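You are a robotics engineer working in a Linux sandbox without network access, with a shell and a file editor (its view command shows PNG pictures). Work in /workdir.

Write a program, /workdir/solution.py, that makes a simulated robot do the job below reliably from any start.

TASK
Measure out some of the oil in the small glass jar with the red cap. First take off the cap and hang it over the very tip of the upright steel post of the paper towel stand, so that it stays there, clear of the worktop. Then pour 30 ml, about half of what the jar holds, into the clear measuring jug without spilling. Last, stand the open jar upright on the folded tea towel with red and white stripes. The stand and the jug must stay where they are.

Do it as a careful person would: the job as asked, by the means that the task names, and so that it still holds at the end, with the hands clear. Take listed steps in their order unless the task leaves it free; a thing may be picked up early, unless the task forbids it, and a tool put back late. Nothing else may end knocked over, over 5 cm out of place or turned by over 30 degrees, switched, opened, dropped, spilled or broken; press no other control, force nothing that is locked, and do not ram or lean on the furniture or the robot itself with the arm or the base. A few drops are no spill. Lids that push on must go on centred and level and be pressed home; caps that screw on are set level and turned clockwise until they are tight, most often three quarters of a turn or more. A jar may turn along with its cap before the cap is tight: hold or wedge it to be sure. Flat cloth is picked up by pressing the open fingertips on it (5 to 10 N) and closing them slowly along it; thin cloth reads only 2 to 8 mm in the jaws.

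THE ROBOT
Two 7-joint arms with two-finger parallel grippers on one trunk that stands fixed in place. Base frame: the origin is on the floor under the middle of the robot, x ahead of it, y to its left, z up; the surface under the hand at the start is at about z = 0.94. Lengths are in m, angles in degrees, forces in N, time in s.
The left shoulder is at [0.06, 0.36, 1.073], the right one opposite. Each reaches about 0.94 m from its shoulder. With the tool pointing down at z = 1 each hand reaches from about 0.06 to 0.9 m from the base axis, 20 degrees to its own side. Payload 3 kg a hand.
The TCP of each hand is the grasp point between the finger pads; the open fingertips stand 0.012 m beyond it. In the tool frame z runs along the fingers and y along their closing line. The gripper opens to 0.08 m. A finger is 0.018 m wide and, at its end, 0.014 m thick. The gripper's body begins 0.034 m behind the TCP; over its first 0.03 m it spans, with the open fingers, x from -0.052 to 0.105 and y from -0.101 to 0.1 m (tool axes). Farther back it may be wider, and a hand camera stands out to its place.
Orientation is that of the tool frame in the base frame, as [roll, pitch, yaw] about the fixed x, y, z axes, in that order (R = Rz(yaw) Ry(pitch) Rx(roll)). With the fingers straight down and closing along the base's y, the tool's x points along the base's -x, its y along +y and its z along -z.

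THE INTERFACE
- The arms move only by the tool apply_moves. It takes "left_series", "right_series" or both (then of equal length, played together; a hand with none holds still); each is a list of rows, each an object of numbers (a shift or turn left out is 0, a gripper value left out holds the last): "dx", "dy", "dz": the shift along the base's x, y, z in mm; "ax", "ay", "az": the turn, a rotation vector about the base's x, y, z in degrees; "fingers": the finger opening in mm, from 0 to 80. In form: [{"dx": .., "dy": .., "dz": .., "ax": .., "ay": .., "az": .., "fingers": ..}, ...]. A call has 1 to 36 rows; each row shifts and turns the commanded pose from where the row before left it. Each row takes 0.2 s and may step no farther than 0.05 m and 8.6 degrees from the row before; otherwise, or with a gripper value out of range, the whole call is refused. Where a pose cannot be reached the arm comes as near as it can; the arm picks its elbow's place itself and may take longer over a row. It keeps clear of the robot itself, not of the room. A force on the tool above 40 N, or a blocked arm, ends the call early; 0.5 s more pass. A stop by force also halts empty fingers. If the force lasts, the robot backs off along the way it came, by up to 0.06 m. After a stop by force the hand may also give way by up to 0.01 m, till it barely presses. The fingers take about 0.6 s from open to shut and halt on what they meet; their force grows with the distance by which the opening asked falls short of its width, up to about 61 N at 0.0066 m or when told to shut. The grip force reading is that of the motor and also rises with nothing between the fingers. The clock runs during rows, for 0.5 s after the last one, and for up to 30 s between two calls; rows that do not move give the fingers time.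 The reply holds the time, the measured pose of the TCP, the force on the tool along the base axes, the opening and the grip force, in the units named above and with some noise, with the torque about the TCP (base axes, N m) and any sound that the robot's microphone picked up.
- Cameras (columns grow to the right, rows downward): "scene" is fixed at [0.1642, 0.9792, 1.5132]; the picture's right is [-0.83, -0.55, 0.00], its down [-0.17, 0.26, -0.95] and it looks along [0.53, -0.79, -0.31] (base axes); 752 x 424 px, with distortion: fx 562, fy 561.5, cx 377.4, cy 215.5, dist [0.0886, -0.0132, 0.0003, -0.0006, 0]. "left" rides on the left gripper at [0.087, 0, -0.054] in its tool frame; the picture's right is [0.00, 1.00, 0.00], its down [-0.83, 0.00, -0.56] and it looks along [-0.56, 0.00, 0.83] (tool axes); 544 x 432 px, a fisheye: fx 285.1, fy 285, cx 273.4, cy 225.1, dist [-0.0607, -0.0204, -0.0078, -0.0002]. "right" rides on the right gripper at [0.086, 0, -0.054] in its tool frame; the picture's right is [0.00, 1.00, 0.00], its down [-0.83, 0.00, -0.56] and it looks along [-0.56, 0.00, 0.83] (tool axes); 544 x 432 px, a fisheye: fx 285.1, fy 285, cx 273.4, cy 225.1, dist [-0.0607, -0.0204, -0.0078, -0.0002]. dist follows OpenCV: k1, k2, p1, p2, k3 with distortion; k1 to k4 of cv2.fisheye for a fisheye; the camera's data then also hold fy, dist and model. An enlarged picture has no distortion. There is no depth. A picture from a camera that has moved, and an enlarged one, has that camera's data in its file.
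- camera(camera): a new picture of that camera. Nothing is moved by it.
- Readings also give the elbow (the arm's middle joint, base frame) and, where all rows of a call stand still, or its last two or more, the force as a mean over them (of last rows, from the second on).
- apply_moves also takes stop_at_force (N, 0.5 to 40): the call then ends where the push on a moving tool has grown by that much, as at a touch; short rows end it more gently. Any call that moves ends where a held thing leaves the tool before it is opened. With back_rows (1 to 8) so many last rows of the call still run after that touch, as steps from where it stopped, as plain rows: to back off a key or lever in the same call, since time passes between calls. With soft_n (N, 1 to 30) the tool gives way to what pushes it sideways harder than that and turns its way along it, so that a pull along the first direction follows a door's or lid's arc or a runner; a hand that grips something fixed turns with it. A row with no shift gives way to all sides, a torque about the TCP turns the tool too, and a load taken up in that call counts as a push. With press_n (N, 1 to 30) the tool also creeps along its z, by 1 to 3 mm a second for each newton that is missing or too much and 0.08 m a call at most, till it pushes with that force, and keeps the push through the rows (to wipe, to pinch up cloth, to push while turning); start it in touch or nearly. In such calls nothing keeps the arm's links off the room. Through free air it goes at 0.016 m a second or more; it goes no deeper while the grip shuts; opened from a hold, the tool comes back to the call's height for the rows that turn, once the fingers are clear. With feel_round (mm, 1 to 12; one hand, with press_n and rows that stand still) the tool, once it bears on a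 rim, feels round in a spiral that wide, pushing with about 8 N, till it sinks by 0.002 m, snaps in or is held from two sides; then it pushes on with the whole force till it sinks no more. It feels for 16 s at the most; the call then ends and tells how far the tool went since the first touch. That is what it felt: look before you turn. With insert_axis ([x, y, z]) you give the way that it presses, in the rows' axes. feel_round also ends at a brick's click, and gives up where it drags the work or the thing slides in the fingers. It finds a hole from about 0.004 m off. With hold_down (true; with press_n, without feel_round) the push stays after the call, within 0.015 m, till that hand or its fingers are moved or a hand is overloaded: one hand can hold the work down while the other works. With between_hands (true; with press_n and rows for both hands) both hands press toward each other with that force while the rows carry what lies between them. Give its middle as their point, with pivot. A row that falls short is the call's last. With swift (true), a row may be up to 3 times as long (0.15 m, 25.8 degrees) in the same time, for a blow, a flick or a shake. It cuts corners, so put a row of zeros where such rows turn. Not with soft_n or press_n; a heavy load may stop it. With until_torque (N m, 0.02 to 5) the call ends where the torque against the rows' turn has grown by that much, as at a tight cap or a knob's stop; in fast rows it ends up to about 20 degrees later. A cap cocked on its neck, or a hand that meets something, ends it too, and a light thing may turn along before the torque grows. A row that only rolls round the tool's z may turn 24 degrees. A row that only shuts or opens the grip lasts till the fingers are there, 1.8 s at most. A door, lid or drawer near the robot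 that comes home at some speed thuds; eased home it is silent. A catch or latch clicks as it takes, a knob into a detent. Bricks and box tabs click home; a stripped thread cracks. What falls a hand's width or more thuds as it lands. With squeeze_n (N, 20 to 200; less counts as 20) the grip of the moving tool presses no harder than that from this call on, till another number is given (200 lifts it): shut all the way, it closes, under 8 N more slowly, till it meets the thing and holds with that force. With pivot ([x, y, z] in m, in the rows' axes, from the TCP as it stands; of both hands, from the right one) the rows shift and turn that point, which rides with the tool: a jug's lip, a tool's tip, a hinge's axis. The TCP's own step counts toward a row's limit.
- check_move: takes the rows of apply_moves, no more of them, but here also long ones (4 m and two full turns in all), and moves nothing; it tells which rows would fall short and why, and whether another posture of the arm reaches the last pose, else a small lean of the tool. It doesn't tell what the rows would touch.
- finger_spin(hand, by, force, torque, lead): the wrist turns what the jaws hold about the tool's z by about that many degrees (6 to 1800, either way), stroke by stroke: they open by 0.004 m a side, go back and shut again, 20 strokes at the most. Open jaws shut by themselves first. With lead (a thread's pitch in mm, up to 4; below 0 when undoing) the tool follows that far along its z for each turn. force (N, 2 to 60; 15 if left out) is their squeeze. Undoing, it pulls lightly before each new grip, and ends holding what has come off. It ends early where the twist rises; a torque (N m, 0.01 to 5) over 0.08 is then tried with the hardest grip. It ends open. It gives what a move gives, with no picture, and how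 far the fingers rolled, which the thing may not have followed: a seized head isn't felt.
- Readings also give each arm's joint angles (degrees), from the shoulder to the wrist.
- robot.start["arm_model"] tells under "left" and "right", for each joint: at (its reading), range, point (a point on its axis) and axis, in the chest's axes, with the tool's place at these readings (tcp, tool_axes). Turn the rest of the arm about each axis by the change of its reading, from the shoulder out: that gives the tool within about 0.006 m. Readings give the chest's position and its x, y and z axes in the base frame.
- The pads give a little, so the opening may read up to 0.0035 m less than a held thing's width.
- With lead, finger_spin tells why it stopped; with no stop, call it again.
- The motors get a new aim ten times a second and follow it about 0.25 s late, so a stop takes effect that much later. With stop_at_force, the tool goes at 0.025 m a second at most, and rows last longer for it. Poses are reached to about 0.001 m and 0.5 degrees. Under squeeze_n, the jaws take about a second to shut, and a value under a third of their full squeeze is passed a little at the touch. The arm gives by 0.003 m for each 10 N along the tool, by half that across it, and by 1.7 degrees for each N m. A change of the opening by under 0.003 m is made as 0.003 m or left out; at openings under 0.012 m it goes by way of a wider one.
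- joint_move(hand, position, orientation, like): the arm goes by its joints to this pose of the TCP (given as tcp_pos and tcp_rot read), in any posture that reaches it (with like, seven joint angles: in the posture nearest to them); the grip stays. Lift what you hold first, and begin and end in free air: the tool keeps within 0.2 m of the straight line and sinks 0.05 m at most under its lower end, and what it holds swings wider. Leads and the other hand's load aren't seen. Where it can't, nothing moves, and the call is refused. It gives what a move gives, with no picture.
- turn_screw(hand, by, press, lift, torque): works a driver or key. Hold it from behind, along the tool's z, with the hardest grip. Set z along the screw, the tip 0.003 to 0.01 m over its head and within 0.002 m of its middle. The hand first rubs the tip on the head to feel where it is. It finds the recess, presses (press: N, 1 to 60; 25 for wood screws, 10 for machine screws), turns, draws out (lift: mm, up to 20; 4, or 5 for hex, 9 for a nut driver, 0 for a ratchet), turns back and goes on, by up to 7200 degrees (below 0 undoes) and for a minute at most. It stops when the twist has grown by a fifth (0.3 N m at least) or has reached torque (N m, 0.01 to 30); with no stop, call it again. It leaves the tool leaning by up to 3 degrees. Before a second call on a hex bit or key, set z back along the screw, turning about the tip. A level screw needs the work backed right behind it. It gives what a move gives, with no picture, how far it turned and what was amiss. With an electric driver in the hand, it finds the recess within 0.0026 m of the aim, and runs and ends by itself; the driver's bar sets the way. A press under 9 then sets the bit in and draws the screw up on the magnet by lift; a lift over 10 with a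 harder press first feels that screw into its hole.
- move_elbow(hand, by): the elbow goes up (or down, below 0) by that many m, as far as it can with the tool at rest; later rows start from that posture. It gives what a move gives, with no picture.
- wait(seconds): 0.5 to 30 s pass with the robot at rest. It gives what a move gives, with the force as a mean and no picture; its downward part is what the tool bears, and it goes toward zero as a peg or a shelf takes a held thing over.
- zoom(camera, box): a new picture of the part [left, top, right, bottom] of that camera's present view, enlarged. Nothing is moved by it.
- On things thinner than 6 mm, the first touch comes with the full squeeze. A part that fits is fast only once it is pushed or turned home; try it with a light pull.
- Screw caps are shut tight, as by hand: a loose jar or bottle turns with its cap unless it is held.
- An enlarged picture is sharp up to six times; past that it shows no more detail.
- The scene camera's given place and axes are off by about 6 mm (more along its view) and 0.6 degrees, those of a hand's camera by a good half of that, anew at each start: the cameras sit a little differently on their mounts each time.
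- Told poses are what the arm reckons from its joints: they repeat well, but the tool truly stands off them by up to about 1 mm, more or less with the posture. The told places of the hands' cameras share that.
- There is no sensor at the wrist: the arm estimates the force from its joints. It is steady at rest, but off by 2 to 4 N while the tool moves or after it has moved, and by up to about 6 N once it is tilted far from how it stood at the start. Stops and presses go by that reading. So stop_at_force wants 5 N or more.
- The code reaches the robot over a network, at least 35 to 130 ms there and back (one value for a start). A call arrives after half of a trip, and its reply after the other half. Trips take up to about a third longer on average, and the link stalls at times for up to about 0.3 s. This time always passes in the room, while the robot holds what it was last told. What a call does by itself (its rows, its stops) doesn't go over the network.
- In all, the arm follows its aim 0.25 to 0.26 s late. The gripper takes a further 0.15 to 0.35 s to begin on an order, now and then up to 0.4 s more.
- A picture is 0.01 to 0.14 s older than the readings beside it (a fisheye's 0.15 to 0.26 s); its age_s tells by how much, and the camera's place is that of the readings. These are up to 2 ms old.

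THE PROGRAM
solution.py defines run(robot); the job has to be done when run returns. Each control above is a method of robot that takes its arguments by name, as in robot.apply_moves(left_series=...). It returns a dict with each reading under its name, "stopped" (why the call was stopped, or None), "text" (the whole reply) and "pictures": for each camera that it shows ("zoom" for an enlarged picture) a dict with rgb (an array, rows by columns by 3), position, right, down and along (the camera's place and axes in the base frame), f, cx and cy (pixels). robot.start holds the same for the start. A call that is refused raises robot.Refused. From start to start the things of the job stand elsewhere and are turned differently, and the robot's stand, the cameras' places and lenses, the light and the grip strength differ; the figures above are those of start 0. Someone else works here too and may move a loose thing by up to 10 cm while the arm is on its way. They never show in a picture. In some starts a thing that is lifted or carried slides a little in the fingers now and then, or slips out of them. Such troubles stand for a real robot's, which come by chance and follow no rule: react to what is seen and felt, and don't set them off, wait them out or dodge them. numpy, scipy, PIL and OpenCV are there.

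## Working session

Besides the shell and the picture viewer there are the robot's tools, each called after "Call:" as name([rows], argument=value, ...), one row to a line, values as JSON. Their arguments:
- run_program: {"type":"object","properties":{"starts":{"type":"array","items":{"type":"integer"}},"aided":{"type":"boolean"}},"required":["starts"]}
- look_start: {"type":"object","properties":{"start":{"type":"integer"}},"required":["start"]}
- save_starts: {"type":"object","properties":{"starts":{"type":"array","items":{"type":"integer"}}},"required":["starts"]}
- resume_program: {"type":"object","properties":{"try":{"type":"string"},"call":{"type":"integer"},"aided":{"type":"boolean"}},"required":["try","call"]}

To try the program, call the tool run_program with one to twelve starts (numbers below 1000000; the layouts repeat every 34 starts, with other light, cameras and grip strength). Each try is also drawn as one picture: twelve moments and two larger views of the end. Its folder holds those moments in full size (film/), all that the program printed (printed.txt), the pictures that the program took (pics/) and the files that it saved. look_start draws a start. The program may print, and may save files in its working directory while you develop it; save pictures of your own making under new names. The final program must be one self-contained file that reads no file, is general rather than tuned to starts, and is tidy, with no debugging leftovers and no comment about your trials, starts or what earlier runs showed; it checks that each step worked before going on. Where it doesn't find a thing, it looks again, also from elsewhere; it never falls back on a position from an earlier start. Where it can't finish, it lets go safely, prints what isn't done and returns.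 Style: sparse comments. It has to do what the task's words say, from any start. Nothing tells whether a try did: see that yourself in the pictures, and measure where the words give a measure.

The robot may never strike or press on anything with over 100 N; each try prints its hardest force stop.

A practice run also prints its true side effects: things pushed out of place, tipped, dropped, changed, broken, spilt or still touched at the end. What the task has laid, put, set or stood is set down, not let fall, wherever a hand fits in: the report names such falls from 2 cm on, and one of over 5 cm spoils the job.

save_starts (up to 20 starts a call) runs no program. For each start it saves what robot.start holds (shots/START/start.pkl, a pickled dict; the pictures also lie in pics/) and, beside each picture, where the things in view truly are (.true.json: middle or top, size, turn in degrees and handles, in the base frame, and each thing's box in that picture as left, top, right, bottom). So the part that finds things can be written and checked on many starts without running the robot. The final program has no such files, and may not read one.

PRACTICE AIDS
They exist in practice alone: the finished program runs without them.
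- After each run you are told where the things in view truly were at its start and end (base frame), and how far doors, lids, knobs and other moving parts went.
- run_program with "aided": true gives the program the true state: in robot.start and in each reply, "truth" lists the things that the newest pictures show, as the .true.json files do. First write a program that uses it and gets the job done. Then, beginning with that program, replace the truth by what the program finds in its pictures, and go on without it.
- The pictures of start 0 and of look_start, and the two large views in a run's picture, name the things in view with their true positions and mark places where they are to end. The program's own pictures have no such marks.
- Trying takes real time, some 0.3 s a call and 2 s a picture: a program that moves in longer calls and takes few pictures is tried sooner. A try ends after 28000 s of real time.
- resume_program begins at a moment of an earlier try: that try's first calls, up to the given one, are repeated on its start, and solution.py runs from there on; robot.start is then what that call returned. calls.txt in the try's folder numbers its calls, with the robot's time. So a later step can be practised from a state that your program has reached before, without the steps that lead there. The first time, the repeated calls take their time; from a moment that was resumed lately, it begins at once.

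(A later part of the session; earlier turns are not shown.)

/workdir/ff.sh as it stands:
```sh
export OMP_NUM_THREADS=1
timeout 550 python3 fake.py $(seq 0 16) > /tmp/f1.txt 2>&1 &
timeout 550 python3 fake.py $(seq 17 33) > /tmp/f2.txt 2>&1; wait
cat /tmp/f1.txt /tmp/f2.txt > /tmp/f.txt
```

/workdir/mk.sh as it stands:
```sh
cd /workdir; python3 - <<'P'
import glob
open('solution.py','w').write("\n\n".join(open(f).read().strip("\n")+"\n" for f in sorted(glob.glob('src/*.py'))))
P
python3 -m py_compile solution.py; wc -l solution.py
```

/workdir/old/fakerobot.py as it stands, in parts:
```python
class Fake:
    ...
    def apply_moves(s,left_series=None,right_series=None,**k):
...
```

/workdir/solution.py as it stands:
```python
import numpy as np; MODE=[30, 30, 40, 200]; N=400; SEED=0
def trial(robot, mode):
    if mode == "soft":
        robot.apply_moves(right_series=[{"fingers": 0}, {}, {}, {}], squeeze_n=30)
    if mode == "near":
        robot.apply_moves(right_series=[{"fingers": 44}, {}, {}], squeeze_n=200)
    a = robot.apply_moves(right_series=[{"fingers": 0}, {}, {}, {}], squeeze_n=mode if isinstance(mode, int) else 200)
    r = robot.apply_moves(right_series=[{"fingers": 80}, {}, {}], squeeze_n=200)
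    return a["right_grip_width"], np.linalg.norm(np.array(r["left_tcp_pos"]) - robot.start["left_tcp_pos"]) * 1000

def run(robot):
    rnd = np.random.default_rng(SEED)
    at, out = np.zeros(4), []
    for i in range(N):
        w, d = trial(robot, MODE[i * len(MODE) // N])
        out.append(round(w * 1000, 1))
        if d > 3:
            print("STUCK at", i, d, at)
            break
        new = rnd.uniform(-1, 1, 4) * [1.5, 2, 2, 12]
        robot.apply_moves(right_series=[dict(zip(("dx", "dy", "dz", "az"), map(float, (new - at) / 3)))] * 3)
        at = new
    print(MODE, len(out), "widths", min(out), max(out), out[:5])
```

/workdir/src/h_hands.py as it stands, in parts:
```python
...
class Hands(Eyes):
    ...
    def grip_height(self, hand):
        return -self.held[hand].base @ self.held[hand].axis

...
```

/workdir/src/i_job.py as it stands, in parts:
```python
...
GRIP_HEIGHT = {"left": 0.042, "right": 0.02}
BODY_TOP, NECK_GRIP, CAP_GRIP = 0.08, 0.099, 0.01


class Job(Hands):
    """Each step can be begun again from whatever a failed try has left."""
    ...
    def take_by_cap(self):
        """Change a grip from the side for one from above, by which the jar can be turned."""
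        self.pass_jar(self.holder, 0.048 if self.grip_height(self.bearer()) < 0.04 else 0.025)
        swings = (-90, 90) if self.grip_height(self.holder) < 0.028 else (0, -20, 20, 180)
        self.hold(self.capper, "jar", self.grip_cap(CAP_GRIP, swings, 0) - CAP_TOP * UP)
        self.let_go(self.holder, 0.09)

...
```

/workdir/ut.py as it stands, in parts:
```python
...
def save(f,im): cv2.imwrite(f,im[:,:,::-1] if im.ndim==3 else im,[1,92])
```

```bash
cd /workdir && cat > exp_loop.py <<'E'
import numpy as np
def run(robot):
    rnd = np.random.default_rng(SEED)
    at = np.zeros(4)
    for dz, squeeze, n in PLAN:
        out = []
        for i in range(n):
            new = rnd.uniform(-1, 1, 4) * [1.5, 2, 0.7, 12] + [0, 0, dz, 0]
            rows = [dict(zip(("dx", "dy", "dz", "az"), map(float, (new - at) / 3)))] * 3
            at = new
            a = robot.apply_moves(right_series=rows + [{}, {"fingers": 0}, {}], squeeze_n=squeeze)
            r = robot.apply_moves(right_series=[{"fingers": 80}, {}], squeeze_n=200)
            d = np.linalg.norm(np.array(r["left_tcp_pos"]) - robot.start["left_tcp_pos"]) * 1000
            out.append(round(a["right_grip_width"] * 1000, 1))
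            if d > 3:
                print("STUCK at", dz, i, d, at.round(2), out[-3:])
                return
        print("free", dz, squeeze, n, "widths", min(out), max(out))
E
(echo 'PLAN=[(3.5,200,80),(-3.5,200,80),(-1.5,200,60),(0.5,200,60)]; SEED=1'; cat exp_loop.py) > solution.py
```

```text
(no output)
```

Call:
resume_program(try="028_start162", call=75)

```text
start 162: the program ran to its end; ended at 1341 s after 560 calls; force stops 0; side effects: spice is still touched; picture: runs/038_start162/film.png
truly, at the start (base frame, m): spice jar middle [0.563, -0.153, 0.991], turned 23.0 degrees; lid middle [0.563, -0.153, 1.037], turned 23.0 degrees; paper towel stand middle [0.742, -0.059, 1.097], turned 26.0 degrees; measuring jug middle [0.598, 0.171, 1.012], turned -101.0 degrees; folded tea towel middle [0.705, 0.397, 0.948], turned 179.0 degrees
truly, at the end (base frame, m): spice jar middle [0.4, 0.001, 1.322], turned 45.0 degrees; lid middle [0.4, 0.004, 1.368], turned 45.0 degrees; paper towel stand middle [0.742, -0.059, 1.097], turned 26.0 degrees; measuring jug middle [0.598, 0.171, 1.012], turned -101.0 degrees; folded tea towel middle [0.705, 0.397, 0.948], turned 179.0 degrees
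free 3.5 200 80 widths 37.2 38.8
free -3.5 200 80 widths 37.6 38.8
free -1.5 200 60 widths 37.6 38.8
free 0.5 200 60 widths 37.6 38.8
```

```bash
cd /workdir && python3 - <<'E'
def rep(a,b,n=1):
    global s
    assert s.count(a)==n,(a,s.count(a))
    s=s.replace(a,b)
p='src/i_job.py'; s=open(p).read()
rep("BODY_TOP, NECK_GRIP, CAP_GRIP = 0.08, 0.099, 0.01\n","BODY_TOP, NECK_GRIP, CAP_GRIP = 0.08, 0.099, 0.013\n")
rep("< 0.04 else 0.025)","< 0.04 else 0.022)")
rep("self.grip_height(self.holder) < 0.028","self.grip_height(self.holder) < 0.025")
open(p,'w').write(s)
E
sed -i 's/^DROP = .*/DROP = None/; s/^STOP = .*/STOP = None/' src/j_run.py
cat > mkf.sh <<'E'
cd /workdir; python3 - <<'P'
import glob
parts=[open(f).read().strip("\n")+"\n" for f in sorted(glob.glob('src/*.py')) if 'j_run' not in f]
open('solution.py','w').write("\n\n".join(parts+["def run(robot):\n    Job(robot).run()\n"]))
P
python3 -m py_compile solution.py; wc -l solution.py; awk 'length>120{print FILENAME": "FNR}' solution.py
E
sh mk.sh; sh ff.sh >/dev/null 2>&1; grep -c " ok " /tmp/f.txt; sh mkf.sh; python3 -m pyflakes solution.py 2>&1 | head; python3 - <<'E'
import re,collections
s=open('/workdir/solution.py').read()
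names=set(re.findall(r'def (\w+)',s))|set(n for l in re.findall(r'^([A-Z_, ]+) =',s,re.M) for n in re.findall(r'\w+',l))
print([n for n in names if len(re.findall(r'\b'+n+r'\b',s))<2])
E
cp -r src old/src_039
```

```text
1865 solution.py
34
1707 solution.py
python3.13: No module named pyflakes
[]
```

Call:
run_program(starts=[200,201,202,203,204,205,206,207,208,209,210,211])

```text
start 200: the program ran to its end; ended at 345 s after 180 calls; force stops 0; side effects: none; picture: runs/039_start200/film.png
truly, at the start (base frame, m): spice jar middle [0.63, -0.121, 0.991], turned -92.0 degrees; lid middle [0.63, -0.121, 1.037], turned -92.0 degrees; paper towel stand middle [0.782, -0.264, 1.097], turned -87.0 degrees; measuring jug middle [0.583, 0.257, 1.012], turned -105.0 degrees; folded tea towel middle [0.938, 0.239, 0.948], turned -51.0 degrees
truly, at the end (base frame, m): spice jar middle [0.933, 0.244, 1.008], turned -113.0 degrees; lid middle [0.782, -0.265, 1.246], turned 165.0 degrees; paper towel stand middle [0.782, -0.264, 1.097], turned -87.0 degrees; measuring jug middle [0.583, 0.257, 1.012], turned -105.0 degrees; folded tea towel middle [0.939, 0.238, 0.948], turned -51.0 degrees
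truly, parts that move: dishwasher program dial turns from 0 (shut) to 240 (open) degrees: 0 at the start, 0 to 0 on the way, 0 at the end
Poured 29.6 ml.

start 201: the program ran to its end; ended at 470 s after 265 calls; force stops 0; side effects: none; picture: runs/039_start201/film.png
truly, at the start (base frame, m): spice jar middle [0.651, -0.229, 0.991], turned -86.0 degrees; lid middle [0.651, -0.229, 1.037], turned -86.0 degrees; paper towel stand middle [0.825, -0.123, 1.097], turned -117.0 degrees; measuring jug middle [0.676, 0.251, 1.012], turned 58.0 degrees; folded tea towel middle [0.965, 0.257, 0.948], turned -49.0 degrees
truly, at the end (base frame, m): spice jar middle [0.938, 0.266, 1.008], turned -126.0 degrees; lid middle [0.825, -0.122, 1.246], turned 35.0 degrees; paper towel stand middle [0.825, -0.123, 1.097], turned -116.0 degrees; measuring jug middle [0.676, 0.251, 1.012], turned 58.0 degrees; folded tea towel middle [0.965, 0.257, 0.948], turned -49.0 degrees; drinking glass middle [0.547, -0.43, 1.022], turned 180.0 degrees
Poured 29.9 ml.

start 202: the program ran to its end; ended at 331 s after 179 calls; force stops 0; side effects: none; picture: runs/039_start202/film.png
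truly, at the start (base frame, m): spice jar middle [0.718, -0.264, 0.991], turned 135.0 degrees; lid middle [0.718, -0.264, 1.037], turned 135.0 degrees; paper towel stand middle [0.892, -0.011, 1.097], turned -69.0 degrees; measuring jug middle [0.623, -0.057, 1.012], turned -67.0 degrees; folded tea towel middle [0.737, 0.257, 0.948], turned -156.0 degrees
truly, at the end (base frame, m): spice jar middle [0.729, 0.27, 1.008], turned -129.0 degrees; lid middle [0.892, -0.01, 1.246], turned 65.0 degrees; paper towel stand middle [0.892, -0.011, 1.097], turned -69.0 degrees; measuring jug middle [0.623, -0.057, 1.012], turned -67.0 degrees; folded tea towel middle [0.737, 0.257, 0.948], turned -156.0 degrees
Poured 29.7 ml.

start 203: the program ran to its end; ended at 337 s after 181 calls; force stops 0; side effects: none; picture: runs/039_start203/film.png
truly, at the start (base frame, m): spice jar middle [0.685, -0.083, 0.991], turned -179.0 degrees; lid middle [0.685, -0.083, 1.037], turned -179.0 degrees; paper towel stand middle [0.821, -0.065, 1.097], turned 116.0 degrees; measuring jug middle [0.649, 0.184, 1.012], turned 111.0 degrees; folded tea towel middle [0.983, 0.325, 0.948], turned 119.0 degrees; drinking glass middle [0.547, -0.38, 1.022], turned 180.0 degrees
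truly, at the end (base frame, m): spice jar middle [0.965, 0.329, 1.008], turned -93.0 degrees; lid middle [0.821, -0.066, 1.246], turned 124.0 degrees; paper towel stand middle [0.821, -0.065, 1.097], turned 116.0 degrees; measuring jug middle [0.649, 0.184, 1.012], turned 111.0 degrees; folded tea towel middle [0.983, 0.325, 0.948], turned 119.0 degrees; drinking glass middle [0.547, -0.38, 1.022], turned 180.0 degrees
truly, parts that move: dishwasher power button slides from 0 (shut) to 2 (open) mm: -0 at the start, -0 to -0 on the way, -0 at the end; dishwasher program dial turns from 0 (shut) to 240 (open) degrees: 0 at the start, 0 to 0 on the way, 0 at the end
Poured 30.7 ml.

start 204: the program ran to its end; ended at 362 s after 193 calls; force stops 0; side effects: none; picture: runs/039_start204/film.png
truly, at the start (base frame, m): spice jar middle [0.558, 0.074, 0.991], turned 145.0 degrees; lid middle [0.558, 0.074, 1.037], turned 145.0 degrees; paper towel stand middle [0.634, -0.161, 1.097], turned 150.0 degrees; measuring jug middle [0.55, 0.274, 1.012], turned -116.0 degrees; folded tea towel middle [0.87, 0.37, 0.948], turned 144.0 degrees; drinking glass middle [0.447, -0.38, 1.022], turned 180.0 degrees
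truly, at the end (base frame, m): spice jar middle [0.865, 0.373, 1.008], turned -101.0 degrees; lid middle [0.635, -0.161, 1.246], turned 43.0 degrees; paper towel stand middle [0.634, -0.161, 1.097], turned 150.0 degrees; measuring jug middle [0.55, 0.274, 1.012], turned -116.0 degrees; folded tea towel middle [0.87, 0.37, 0.948], turned 144.0 degrees
Poured 29.7 ml.

start 205: the program ran to its end; ended at 311 s after 172 calls; force stops 0; side effects: none; picture: runs/039_start205/film.png
truly, at the start (base frame, m): spice jar middle [0.429, -0.02, 0.991], turned -137.0 degrees; lid middle [0.429, -0.02, 1.037], turned -137.0 degrees; paper towel stand middle [0.688, -0.049, 1.097], turned 22.0 degrees; measuring jug middle [0.534, 0.252, 1.012], turned -65.0 degrees; folded tea towel middle [0.87, 0.252, 0.948], turned 4.0 degrees
truly, at the end (base frame, m): spice jar middle [0.864, 0.253, 1.008], turned -113.0 degrees; lid middle [0.687, -0.05, 1.246], turned 147.0 degrees; paper towel stand middle [0.688, -0.049, 1.097], turned 22.0 degrees; measuring jug middle [0.534, 0.252, 1.012], turned -65.0 degrees; folded tea towel middle [0.87, 0.252, 0.948], turned 4.0 degrees; drinking glass middle [0.447, -0.43, 1.022], turned 180.0 degrees
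Poured 28.9 ml.

start 206: the program ran to its end; ended at 337 s after 182 calls; force stops 0; side effects: none; picture: runs/039_start206/film.png
truly, at the start (base frame, m): spice jar middle [0.46, -0.099, 0.991], turned -14.0 degrees; lid middle [0.46, -0.099, 1.037], turned -14.0 degrees; paper towel stand middle [0.721, -0.168, 1.097], turned 82.0 degrees; measuring jug middle [0.475, 0.14, 1.012], turned 115.0 degrees; folded tea towel middle [0.847, 0.145, 0.948], turned 92.0 degrees
truly, at the end (base frame, m): spice jar middle [0.845, 0.14, 1.008], turned -166.0 degrees; lid middle [0.721, -0.168, 1.246], turned 141.0 degrees; paper towel stand middle [0.721, -0.168, 1.097], turned 82.0 degrees; measuring jug middle [0.475, 0.14, 1.012], turned 115.0 degrees; folded tea towel middle [0.847, 0.145, 0.948], turned 92.0 degrees
Poured 28.9 ml.

start 207: the program ran to its end; ended at 386 s after 202 calls; force stops 0; side effects: none; picture: runs/039_start207/film.png
truly, at the start (base frame, m): spice jar middle [0.533, -0.196, 0.991], turned -66.0 degrees; lid middle [0.533, -0.196, 1.037], turned -66.0 degrees; paper towel stand middle [0.805, -0.069, 1.097], turned 115.0 degrees; measuring jug middle [0.646, 0.171, 1.012], turned -87.0 degrees; folded tea towel middle [0.905, 0.173, 0.948], turned -179.0 degrees
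truly, at the end (base frame, m): spice jar middle [0.897, 0.174, 1.008], turned -148.0 degrees; lid middle [0.805, -0.07, 1.246], turned 76.0 degrees; paper towel stand middle [0.805, -0.069, 1.097], turned 114.0 degrees; measuring jug middle [0.646, 0.171, 1.012], turned -87.0 degrees; folded tea towel middle [0.906, 0.173, 0.948], turned -179.0 degrees
Poured 31.6 ml.

start 208: the program ran to its end; ended at 434 s after 245 calls; force stops 0; side effects: none; picture: runs/039_start208/film.png
truly, at the start (base frame, m): spice jar middle [0.517, -0.116, 0.991], turned -54.0 degrees; lid middle [0.517, -0.116, 1.037], turned -54.0 degrees; paper towel stand middle [0.672, -0.192, 1.097], turned 106.0 degrees; measuring jug middle [0.571, 0.119, 1.012], turned 29.0 degrees; folded tea towel middle [0.9, 0.122, 0.948], turned -103.0 degrees
truly, at the end (base frame, m): spice jar middle [0.887, 0.123, 1.008], turned -160.0 degrees; lid middle [0.672, -0.192, 1.246], turned 129.0 degrees; paper towel stand middle [0.672, -0.192, 1.097], turned 106.0 degrees; measuring jug middle [0.571, 0.119, 1.012], turned 30.0 degrees; folded tea towel middle [0.9, 0.122, 0.948], turned -103.0 degrees
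Poured 29.9 ml.

start 209: the program ran to its end; ended at 325 s after 178 calls; force stops 0; side effects: none; picture: runs/039_start209/film.png
truly, at the start (base frame, m): spice jar middle [0.483, -0.245, 0.991], turned 66.0 degrees; lid middle [0.483, -0.245, 1.037], turned 66.0 degrees; paper towel stand middle [0.662, 0.005, 1.097], turned 14.0 degrees; measuring jug middle [0.519, 0.245, 1.012], turned -175.0 degrees; folded tea towel middle [0.834, 0.254, 0.948], turned -178.0 degrees
truly, at the end (base frame, m): spice jar middle [0.829, 0.258, 1.008], turned -113.0 degrees; lid middle [0.661, 0.005, 1.246], turned 166.0 degrees; paper towel stand middle [0.662, 0.005, 1.097], turned 14.0 degrees; measuring jug middle [0.519, 0.245, 1.012], turned -175.0 degrees; folded tea towel middle [0.834, 0.254, 0.948], turned -178.0 degrees; drinking glass middle [0.447, -0.43, 1.022], turned 180.0 degrees
Poured 28.9 ml.

start 210: the program ran to its end; ended at 362 s after 199 calls; force stops 0; side effects: none; picture: runs/039_start210/film.png
truly, at the start (base frame, m): spice jar middle [0.543, 0.214, 0.991], turned -39.0 degrees; lid middle [0.543, 0.214, 1.037], turned -39.0 degrees; paper towel stand middle [0.621, 0.501, 1.097], turned -154.0 degrees; measuring jug middle [0.306, 0.588, 1.012], turned 21.0 degrees; folded tea towel middle [0.532, 0.88, 0.948], turned 177.0 degrees
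truly, at the end (base frame, m): spice jar middle [0.524, 0.882, 1.008], turned -101.0 degrees; lid middle [0.62, 0.501, 1.246], turned -129.0 degrees; paper towel stand middle [0.621, 0.501, 1.097], turned -154.0 degrees; measuring jug middle [0.306, 0.588, 1.012], turned 21.0 degrees; folded tea towel middle [0.532, 0.88, 0.948], turned 177.0 degrees; drinking glass middle [0.69, 0.083, 1.022], turned -135.0 degrees
truly, parts that move: dishwasher program dial turns from 0 (shut) to 240 (open) degrees: 0 at the start, 0 to 0 on the way, 0 at the end
Poured 30.9 ml.

start 211: the program ran to its end; ended at 339 s after 183 calls; force stops 0; side effects: none; picture: runs/039_start211/film.png
truly, at the start (base frame, m): spice jar middle [0.483, -0.111, 0.991], turned 26.0 degrees; lid middle [0.483, -0.111, 1.037], turned 26.0 degrees; paper towel stand middle [0.839, -0.242, 1.097], turned 85.0 degrees; measuring jug middle [0.724, 0.116, 1.012], turned -170.0 degrees; folded tea towel middle [0.961, 0.327, 0.948], turned -150.0 degrees
truly, at the end (base frame, m): spice jar middle [0.945, 0.318, 1.008], turned -78.0 degrees; lid middle [0.839, -0.243, 1.246], turned 142.0 degrees; paper towel stand middle [0.839, -0.242, 1.097], turned 84.0 degrees; measuring jug middle [0.724, 0.116, 1.012], turned -170.0 degrees; folded tea towel middle [0.963, 0.327, 0.948], turned -150.0 degrees; drinking glass middle [0.547, -0.43, 1.022], turned 180.0 degrees
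Poured 30.0 ml.
```

```bash
cd /workdir; ls runs | tail -15; wc -l solution.py; ls runs/039_start201; cat runs/039_start201/printed.txt; echo ----; cat runs/039_start208/printed.txt
```

```text
036_start162
037_start162
038_start162
039_start200
039_start201
039_start202
039_start203
039_start204
039_start205
039_start206
039_start207
039_start208
039_start209
039_start210
039_start211
1707 solution.py
calls.txt
film
film.png
pics
printed.txt
solution.py
Poured 29.9 ml.
----
Poured 29.9 ml.
```

```bash
cd /workdir; cut -c1-170 runs/039_start201/calls.txt | head -280
```

```text
1 9.5 s joint_move
2 10.6 s wait
3 10.6 s camera
4 20.8 s joint_move
5 25.2 s joint_move
6 26.3 s wait
7 26.3 s zoom
8 33.2 s apply_moves
9 34.2 s wait
10 34.3 s zoom
11 37.2 s apply_moves
12 39.8 s apply_moves
13 40.8 s wait
14 40.9 s zoom
15 43.1 s apply_moves
16 45.2 s apply_moves
17 46.8 s apply_moves
18 48.6 s joint_move
19 50.3 s joint_move
20 52.1 s joint_move
21 53.9 s joint_move
22 55.7 s joint_move
23 56.7 s wait
24 56.8 s zoom
25 56.8 s zoom
26 58.8 s joint_move
27 60.8 s joint_move
28 61.9 s wait
29 62.0 s zoom
30 62.0 s zoom
31 64.0 s apply_moves
32 66.8 s apply_moves
33 68.5 s apply_moves
34 70.3 s apply_moves
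35 72.0 s apply_moves
36 73.0 s apply_moves
37 74.7 s apply_moves
38 77.0 s joint_move
39 78.5 s joint_move
40 80.0 s joint_move
41 81.1 s wait
42 81.2 s zoom
43 82.2 s apply_moves
44 84.8 s apply_moves
45 86.7 s apply_moves
46 92.7 s apply_moves
47 111.7 s finger_spin
48 113.5 s apply_moves
49 115.3 s apply_moves
50 117.0 s apply_moves
51 118.2 s apply_moves
52 120.0 s apply_moves
53 120.7 s apply_moves
54 121.8 s joint_move
55 122.9 s wait
56 122.9 s zoom
57 124.9 s joint_move
58 126.5 s joint_move
59 128.1 s joint_move
60 129.2 s wait
61 129.2 s zoom
62 130.4 s apply_moves
63 133.2 s apply_moves
64 136.9 s apply_moves
65 139.7 s apply_moves
66 141.6 s apply_moves
67 143.2 s apply_moves
68 145.5 s joint_move
69 147.3 s joint_move
70 148.3 s wait
71 148.4 s zoom
72 149.2 s apply_moves
73 150.2 s wait
74 150.3 s zoom
75 151.9 s apply_moves
76 152.9 s wait
77 153.0 s zoom
78 154.5 s apply_moves
79 155.6 s wait
80 155.6 s zoom
81 161.8 s joint_move
82 162.9 s wait
83 162.9 s zoom
84 163.8 s apply_moves
85 164.8 s wait
86 164.9 s zoom
87 166.3 s apply_moves
88 168.9 s wait
89 171.1 s apply_moves
90 172.4 s apply_moves
91 174.6 s joint_move
92 175.4 s apply_moves
93 177.2 s joint_move
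94 179.1 s joint_move
95 180.1 s wait
96 180.2 s zoom
97 181.7 s apply_moves
98 182.9 s apply_moves
99 185.2 s joint_move
100 187.2 s joint_move
101 188.8 s joint_move
102 190.2 s joint_move
103 191.8 s joint_move
104 194.1 s joint_move
105 195.6 s apply_moves
106 196.6 s wait
107 196.7 s camera
108 200.9 s joint_move
109 202.4 s apply_moves
110 203.4 s wait
111 203.5 s camera
112 206.5 s joint_move
113 207.5 s wait
114 207.6 s zoom
115 209.0 s apply_moves
116 211.8 s apply_moves
117 215.5 s apply_moves
118 218.7 s apply_moves
119 221.3 s joint_move
120 223.2 s joint_move
121 225.2 s joint_move
122 226.5 s apply_moves
123 229.2 s joint_move
124 230.9 s joint_move
125 232.0 s wait
126 232.1 s zoom
127 233.8 s apply_moves
128 237.6 s apply_moves
129 245.6 s apply_moves
130 247.3 s apply_moves
131 248.9 s apply_moves
132 250.0 s apply_moves
133 251.8 s apply_moves
134 252.5 s apply_moves
135 253.4 s joint_move
136 254.5 s wait
137 254.6 s zoom
138 256.6 s joint_move
139 258.2 s joint_move
140 259.5 s joint_move
141 260.6 s wait
142 260.6 s zoom
143 261.8 s apply_moves
144 264.4 s apply_moves
145 268.3 s apply_moves
146 271.1 s apply_moves
147 273.1 s apply_moves
148 274.6 s apply_moves
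149 276.9 s joint_move
150 278.0 s wait
151 278.0 s zoom
152 278.9 s apply_moves
153 279.9 s wait
154 280.0 s zoom
155 281.5 s apply_moves
156 282.6 s wait
157 282.6 s zoom
158 284.2 s apply_moves
159 285.2 s wait
160 285.3 s zoom
161 289.8 s zoom
162 292.6 s apply_moves
163 293.7 s wait
164 293.7 s zoom
165 294.5 s apply_moves
166 298.6 s apply_moves
167 299.6 s wait
168 299.7 s zoom
169 300.5 s apply_moves
170 302.2 s apply_moves
171 303.2 s wait
172 303.3 s zoom
173 304.0 s apply_moves
174 305.8 s apply_moves
175 306.8 s wait
176 306.9 s zoom
177 307.6 s apply_moves
178 309.4 s apply_moves
179 310.4 s wait
180 310.5 s zoom
181 311.3 s apply_moves
182 313.2 s apply_moves
183 314.2 s wait
184 314.3 s zoom
185 316.1 s apply_moves
186 317.8 s apply_moves
187 319.9 s apply_moves
188 321.6 s apply_moves
189 322.7 s wait
190 322.8 s zoom
191 323.5 s apply_moves
192 325.1 s joint_move
193 326.7 s joint_move
194 328.8 s wait
195 328.8 s zoom
196 330.2 s apply_moves
197 332.6 s joint_move
198 334.1 s apply_moves
199 336.3 s apply_moves
200 337.3 s wait
201 337.4 s camera
202 340.6 s apply_moves
203 345.2 s apply_moves
204 350.8 s wait
205 353.5 s apply_moves
206 355.9 s apply_moves
207 358.1 s joint_move
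208 359.4 s apply_moves
209 360.3 s joint_move
210 362.5 s wait
211 362.5 s zoom
212 364.7 s apply_moves
213 367.0 s joint_move
214 368.5 s apply_moves
215 370.6 s apply_moves
216 371.7 s wait
217 371.8 s camera
218 375.0 s apply_moves
219 380.0 s apply_moves
220 385.5 s wait
221 388.5 s apply_moves
222 390.8 s apply_moves
223 393.0 s joint_move
224 394.4 s apply_moves
225 395.2 s apply_moves
226 397.2 s wait
227 397.3 s zoom
228 398.7 s apply_moves
229 400.2 s apply_moves
230 401.8 s joint_move
231 402.8 s wait
232 402.9 s zoom
233 404.9 s apply_moves
234 407.6 s apply_moves
235 409.4 s apply_moves
236 411.1 s apply_moves
237 412.6 s apply_moves
238 414.4 s apply_moves
239 416.2 s apply_moves
240 427.2 s apply_moves
241 428.5 s joint_move
242 430.1 s joint_move
243 431.2 s wait
244 431.2 s zoom
245 432.4 s apply_moves
246 435.2 s apply_moves
247 437.1 s apply_moves
248 438.9 s apply_moves
249 440.6 s apply_moves
250 442.8 s apply_moves
251 444.6 s apply_moves
252 449.6 s joint_move
253 450.7 s wait
254 450.7 s camera
255 453.2 s apply_moves
256 455.7 s apply_moves
257 460.1 s apply_moves
258 461.8 s apply_moves
259 463.4 s apply_moves
260 464.3 s apply_moves
261 466.1 s apply_moves
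262 467.4 s apply_moves
263 468.5 s wait
264 468.5 s zoom
265 470.1 s apply_moves
```

View /workdir/runs/039_start201/film.png

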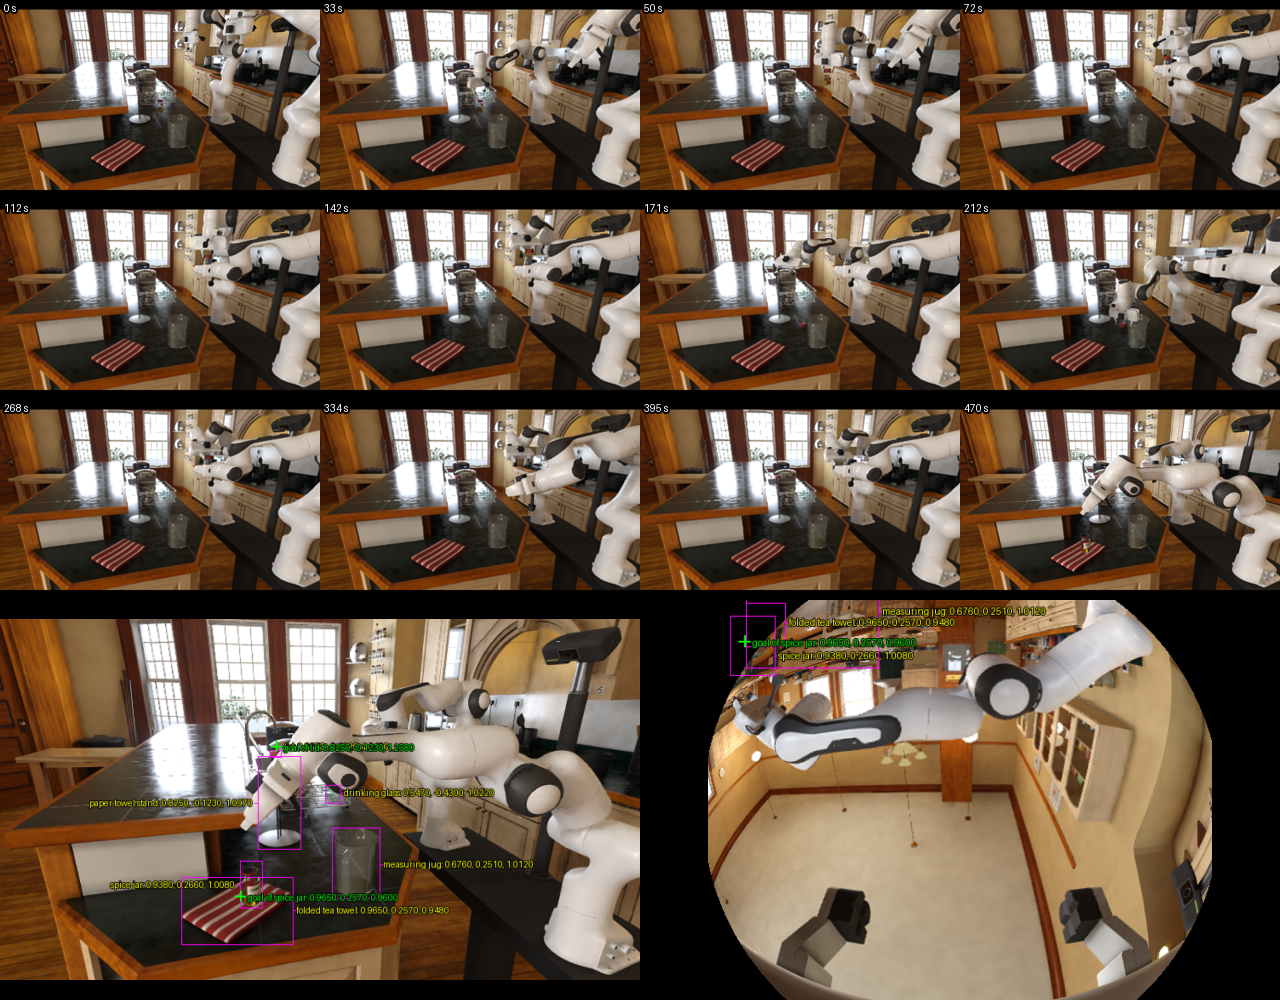

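View /workdir/runs/039_start208/film.png

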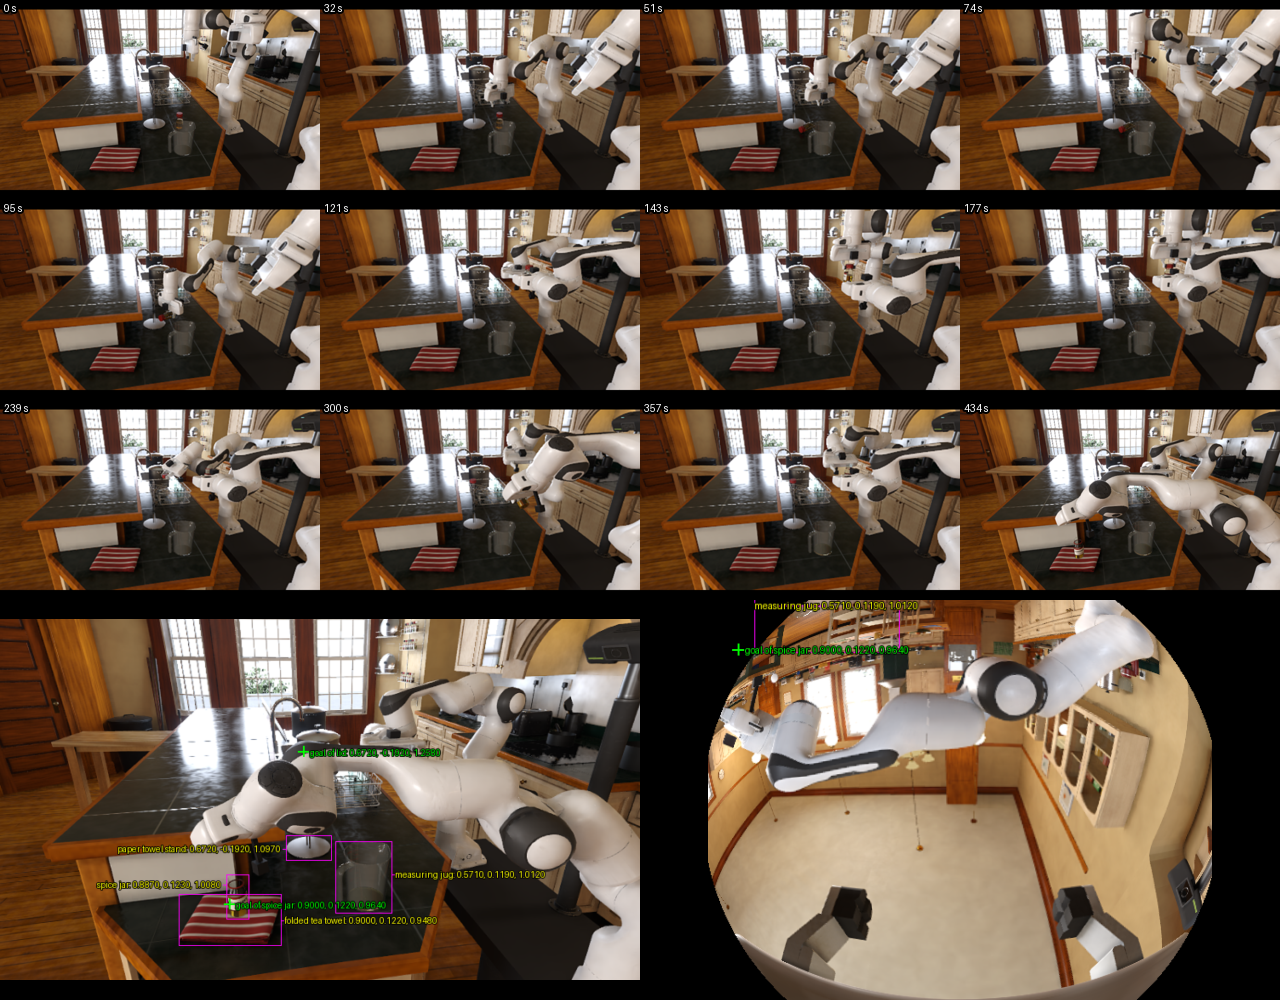

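```bash
cd /workdir; for s in $(seq 200 211); do echo "$s calls=$(wc -l < runs/039_start$s/calls.txt) spins=$(grep -c finger_spin runs/039_start$s/calls.txt) $(cat runs/039_start$s/printed.txt)"; done; ls runs/039_start201/pics | grep png; cmp solution.py runs/039_start201/solution.py && echo same
```

```text
200 calls=180 spins=1 Poured 29.6 ml.
201 calls=265 spins=1 Poured 29.9 ml.
202 calls=179 spins=1 Poured 29.7 ml.
203 calls=181 spins=1 Poured 30.7 ml.
204 calls=193 spins=1 Poured 29.7 ml.
205 calls=172 spins=1 Poured 28.9 ml.
206 calls=182 spins=1 Poured 28.9 ml.
207 calls=202 spins=1 Poured 31.6 ml.
208 calls=245 spins=1 Poured 29.9 ml.
209 calls=178 spins=1 Poured 28.9 ml.
210 calls=199 spins=1 Poured 30.9 ml.
211 calls=183 spins=1 Poured 30.0 ml.
000_left.png
000_right.png
000_scene.png
004_left.png
010_zoom.png
014_zoom.png
019_zoom.png
032_zoom.png
033_zoom.png
038_zoom.png
039_zoom.png
054_zoom.png
072_zoom.png
078_zoom.png
090_zoom.png
094_zoom.png
097_zoom.png
100_zoom.png
104_zoom.png
107_zoom.png
119_zoom.png
131_right.png
136_right.png
139_zoom.png
153_zoom.png
166_zoom.png
171_zoom.png
181_zoom.png
184_zoom.png
188_zoom.png
191_zoom.png
192_zoom.png
195_zoom.png
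200_zoom.png
204_zoom.png
208_zoom.png
212_zoom.png
216_zoom.png
223_zoom.png
228_zoom.png
235_left.png
246_zoom.png
252_left.png
264_zoom.png
269_zoom.png
282_zoom.png
293_left.png
304_zoom.png
same
```

```bash
cd /workdir; cat > sheet_final.py <<'E'
import sys,glob,os
from PIL import Image, ImageDraw
def sheet(files,out,cols=5,w=320):
    ims=[]
    for f in files:
        im=Image.open(f).convert('RGB'); im.thumbnail((w,w)); c=Image.new('RGB',(w,int(w*0.85))); c.paste(im,(0,0))
        ImageDraw.Draw(c).text((3,3),f.split('/')[1][-3:]+' '+os.path.basename(f),fill=(255,255,0)); ims.append(c)
    rows=(len(ims)+cols-1)//cols; h=ims[0].size[1]
    S=Image.new('RGB',(cols*w,rows*h))
    for i,c in enumerate(ims): S.paste(c,((i%cols)*w,(i//cols)*h))
    S.save(out)
f=sorted(glob.glob('runs/039_start201/pics/*.png'))
sheet([x for x in f if 72<=int(os.path.basename(x)[:3])<=139],'chk_201.png',cols=4)
f=sorted(glob.glob('runs/039_start208/pics/*.png'))
sheet([x for x in f if 1<=int(os.path.basename(x)[:3])<=80][:16],'chk_208.png',cols=4)
E
python3 sheet_final.py; head -60 runs/039_start208/calls.txt | tr '\n' ';'; echo; grep -n "def hang_cap" -A75 solution.py
```

```text
1 8.6 s joint_move;2 9.6 s wait;3 9.7 s camera;4 20.0 s joint_move;5 24.3 s joint_move;6 25.4 s wait;7 25.4 s zoom;8 32.2 s apply_moves;9 33.3 s wait;10 33.3 s zoom;11 36.4 s apply_moves;12 39.2 s apply_moves;13 40.2 s wait;14 40.3 s zoom;15 42.3 s apply_moves;16 44.5 s apply_moves;17 45.9 s apply_moves;18 48.5 s wait;19 50.6 s apply_moves;20 51.9 s apply_moves;21 52.9 s joint_move;22 54.9 s apply_moves;23 56.2 s apply_moves;24 58.8 s joint_move;25 61.3 s joint_move;26 63.0 s joint_move;27 64.1 s wait;28 64.2 s camera;29 66.0 s joint_move;30 67.9 s joint_move;31 68.9 s wait;32 69.0 s camera;33 72.2 s joint_move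;34 74.0 s joint_move;35 75.1 s wait;36 75.2 s camera;37 77.2 s joint_move;38 79.0 s joint_move;39 80.0 s wait;40 80.1 s camera;41 83.5 s joint_move;42 85.1 s joint_move;43 86.2 s wait;44 86.2 s zoom;45 87.4 s apply_moves;46 90.2 s apply_moves;47 92.3 s apply_moves;48 95.2 s apply_moves;49 96.6 s apply_moves;50 98.2 s joint_move;51 99.8 s joint_move;52 101.5 s joint_move;53 102.8 s apply_moves;54 104.6 s joint_move;55 106.3 s joint_move;56 107.4 s wait;57 107.4 s zoom;58 107.5 s zoom;59 109.5 s apply_moves;60 112.3 s apply_moves;
1509:    def hang_cap(self):
1510-        hand = self.capper
1511-        for _ in range(5):
1512-            first_look = self.loop is None
1513-            poses = self.reach(hand, self.hang_options(hand, self.hang_pitch), ("post",))
1514-            self.see_held_cap(hand)
1515-            if not self.see_post(hand, poses[:3]):
1516-                self.find_post([], hand, self.tip)
1517-            elif not first_look or self.across_loop(azimuth_of(poses[0][1][:, 2])) < 0.6:
1518-                break
1519-        else:
1520-            raise Trouble("the tip of the post was not seen")
1521-        self.see_held_cap(hand)
1522-        self.shift(hand, self.tip + 0.014 * UP - self.base(hand))
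1523-        self.balance_cap()
1524-        self.last_seen = self.tip
1525-        self.let_go(hand, 0.07, 22)
1526-        if not self.cap_hangs(hand):
1527-            raise Trouble("the cap did not stay on the post")
1528-
1529-    # ------------------------------------------------------------ pouring
1530-
1531-    def pour(self):
1532-        """Pour a little short, measure, and top up."""
1533-        self.pass_jar("left")
1534-        level = self.measure_oil(0.05 if self.full is None else self.full - 0.012)
1535-        self.full = self.full or level
1536-        goal, bias, spare = self.full - WANTED / ML_PER_METRE, 0.0, 0.005
1537-        for _ in range(6):
1538-            if (level - goal) * ML_PER_METRE < 1.5:
1539-                break
1540-            if self.grip_height("left") > 0.056:
1541-                self.pass_jar("right")
1542-                self.pass_jar("left")
1543-            tilt = np.interp(goal + spare, KEPT_LEVELS, KEPT_AT_TILT) + bias
1544-            self.tip_jar(tilt)
1545-            level = self.measure_oil(goal + spare)
1546-            bias, spare = tilt - np.interp(level, KEPT_LEVELS, KEPT_AT_TILT), 0.0003
1547-        poured = (self.full - level) * ML_PER_METRE
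1548-        if abs(poured - WANTED) > 3:
1549-            raise Trouble(f"{poured:.0f} ml were poured")
1550-        print(f"Poured {poured:.1f} ml.")
1551-
1552-    def measure_oil(self, expected):
1553-        """The height of the oil in the jar, seen by the right camera from just below it."""
1554-        self.show_jar("left")
1555-        for swing in (0, 0, -20, 20):
1556-            foot, options = self.base("left"), []
1557-            for aside in (0, -10, 10):
1558-                azimuth = INWARD["right"] + swing + aside
1559-                eye = foot + (expected - 0.012) * UP - 0.17 * heading(azimuth)
1560-                options.append((abs(aside) / 20, [(eye - tool_axes(azimuth, 34) @ LENS, tool_axes(azimuth, 34))]))
1561-            self.reach("right", options)
1562-            self.call("wait", seconds=1.5)
1563-            seen, picture = self.sight_jar("right")
1564-            if seen is None:
1565-                continue
1566-            level, fit = fit_level(picture, seen, expected - 0.016, min(expected + 0.02, 0.068))
1567-            if fit > 0.12:
1568-                if 0.003 < seen[2] + level - picture["position"][2] < 0.024:
1569-                    return level
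1570-                expected = level
1571-        raise Trouble("the oil's level was not seen")
1572-
1573-    def pour_pose(self, azimuth, tilt, away=0.0):
1574-        """The left hand's pose that has the jar's lip over the jug and all of the jar above the rim."""
1575-        _, foot, axis = self.held["left"]
1576-        axes = tool_axes(azimuth, tilt)
1577-        lip = foot + JAR_HEIGHT * axis + NECK_RADIUS * np.cross([0, 1, 0], axis)
1578-        height = 0.019 + JAR_HEIGHT * max(0, np.cos(np.radians(tilt))) + away
1579-        return self.jug - (0.008 + away / 3) * heading(azimuth) + height * UP - axes @ lip, axes
1580-
1581-    def tip_jar(self, tilt):
1582-        """Hold the jar over the jug at this tilt, once the jug has been seen to be there."""
1583-        self.back_off("left", 0.05)
1584-        for attempt in range(3):
```

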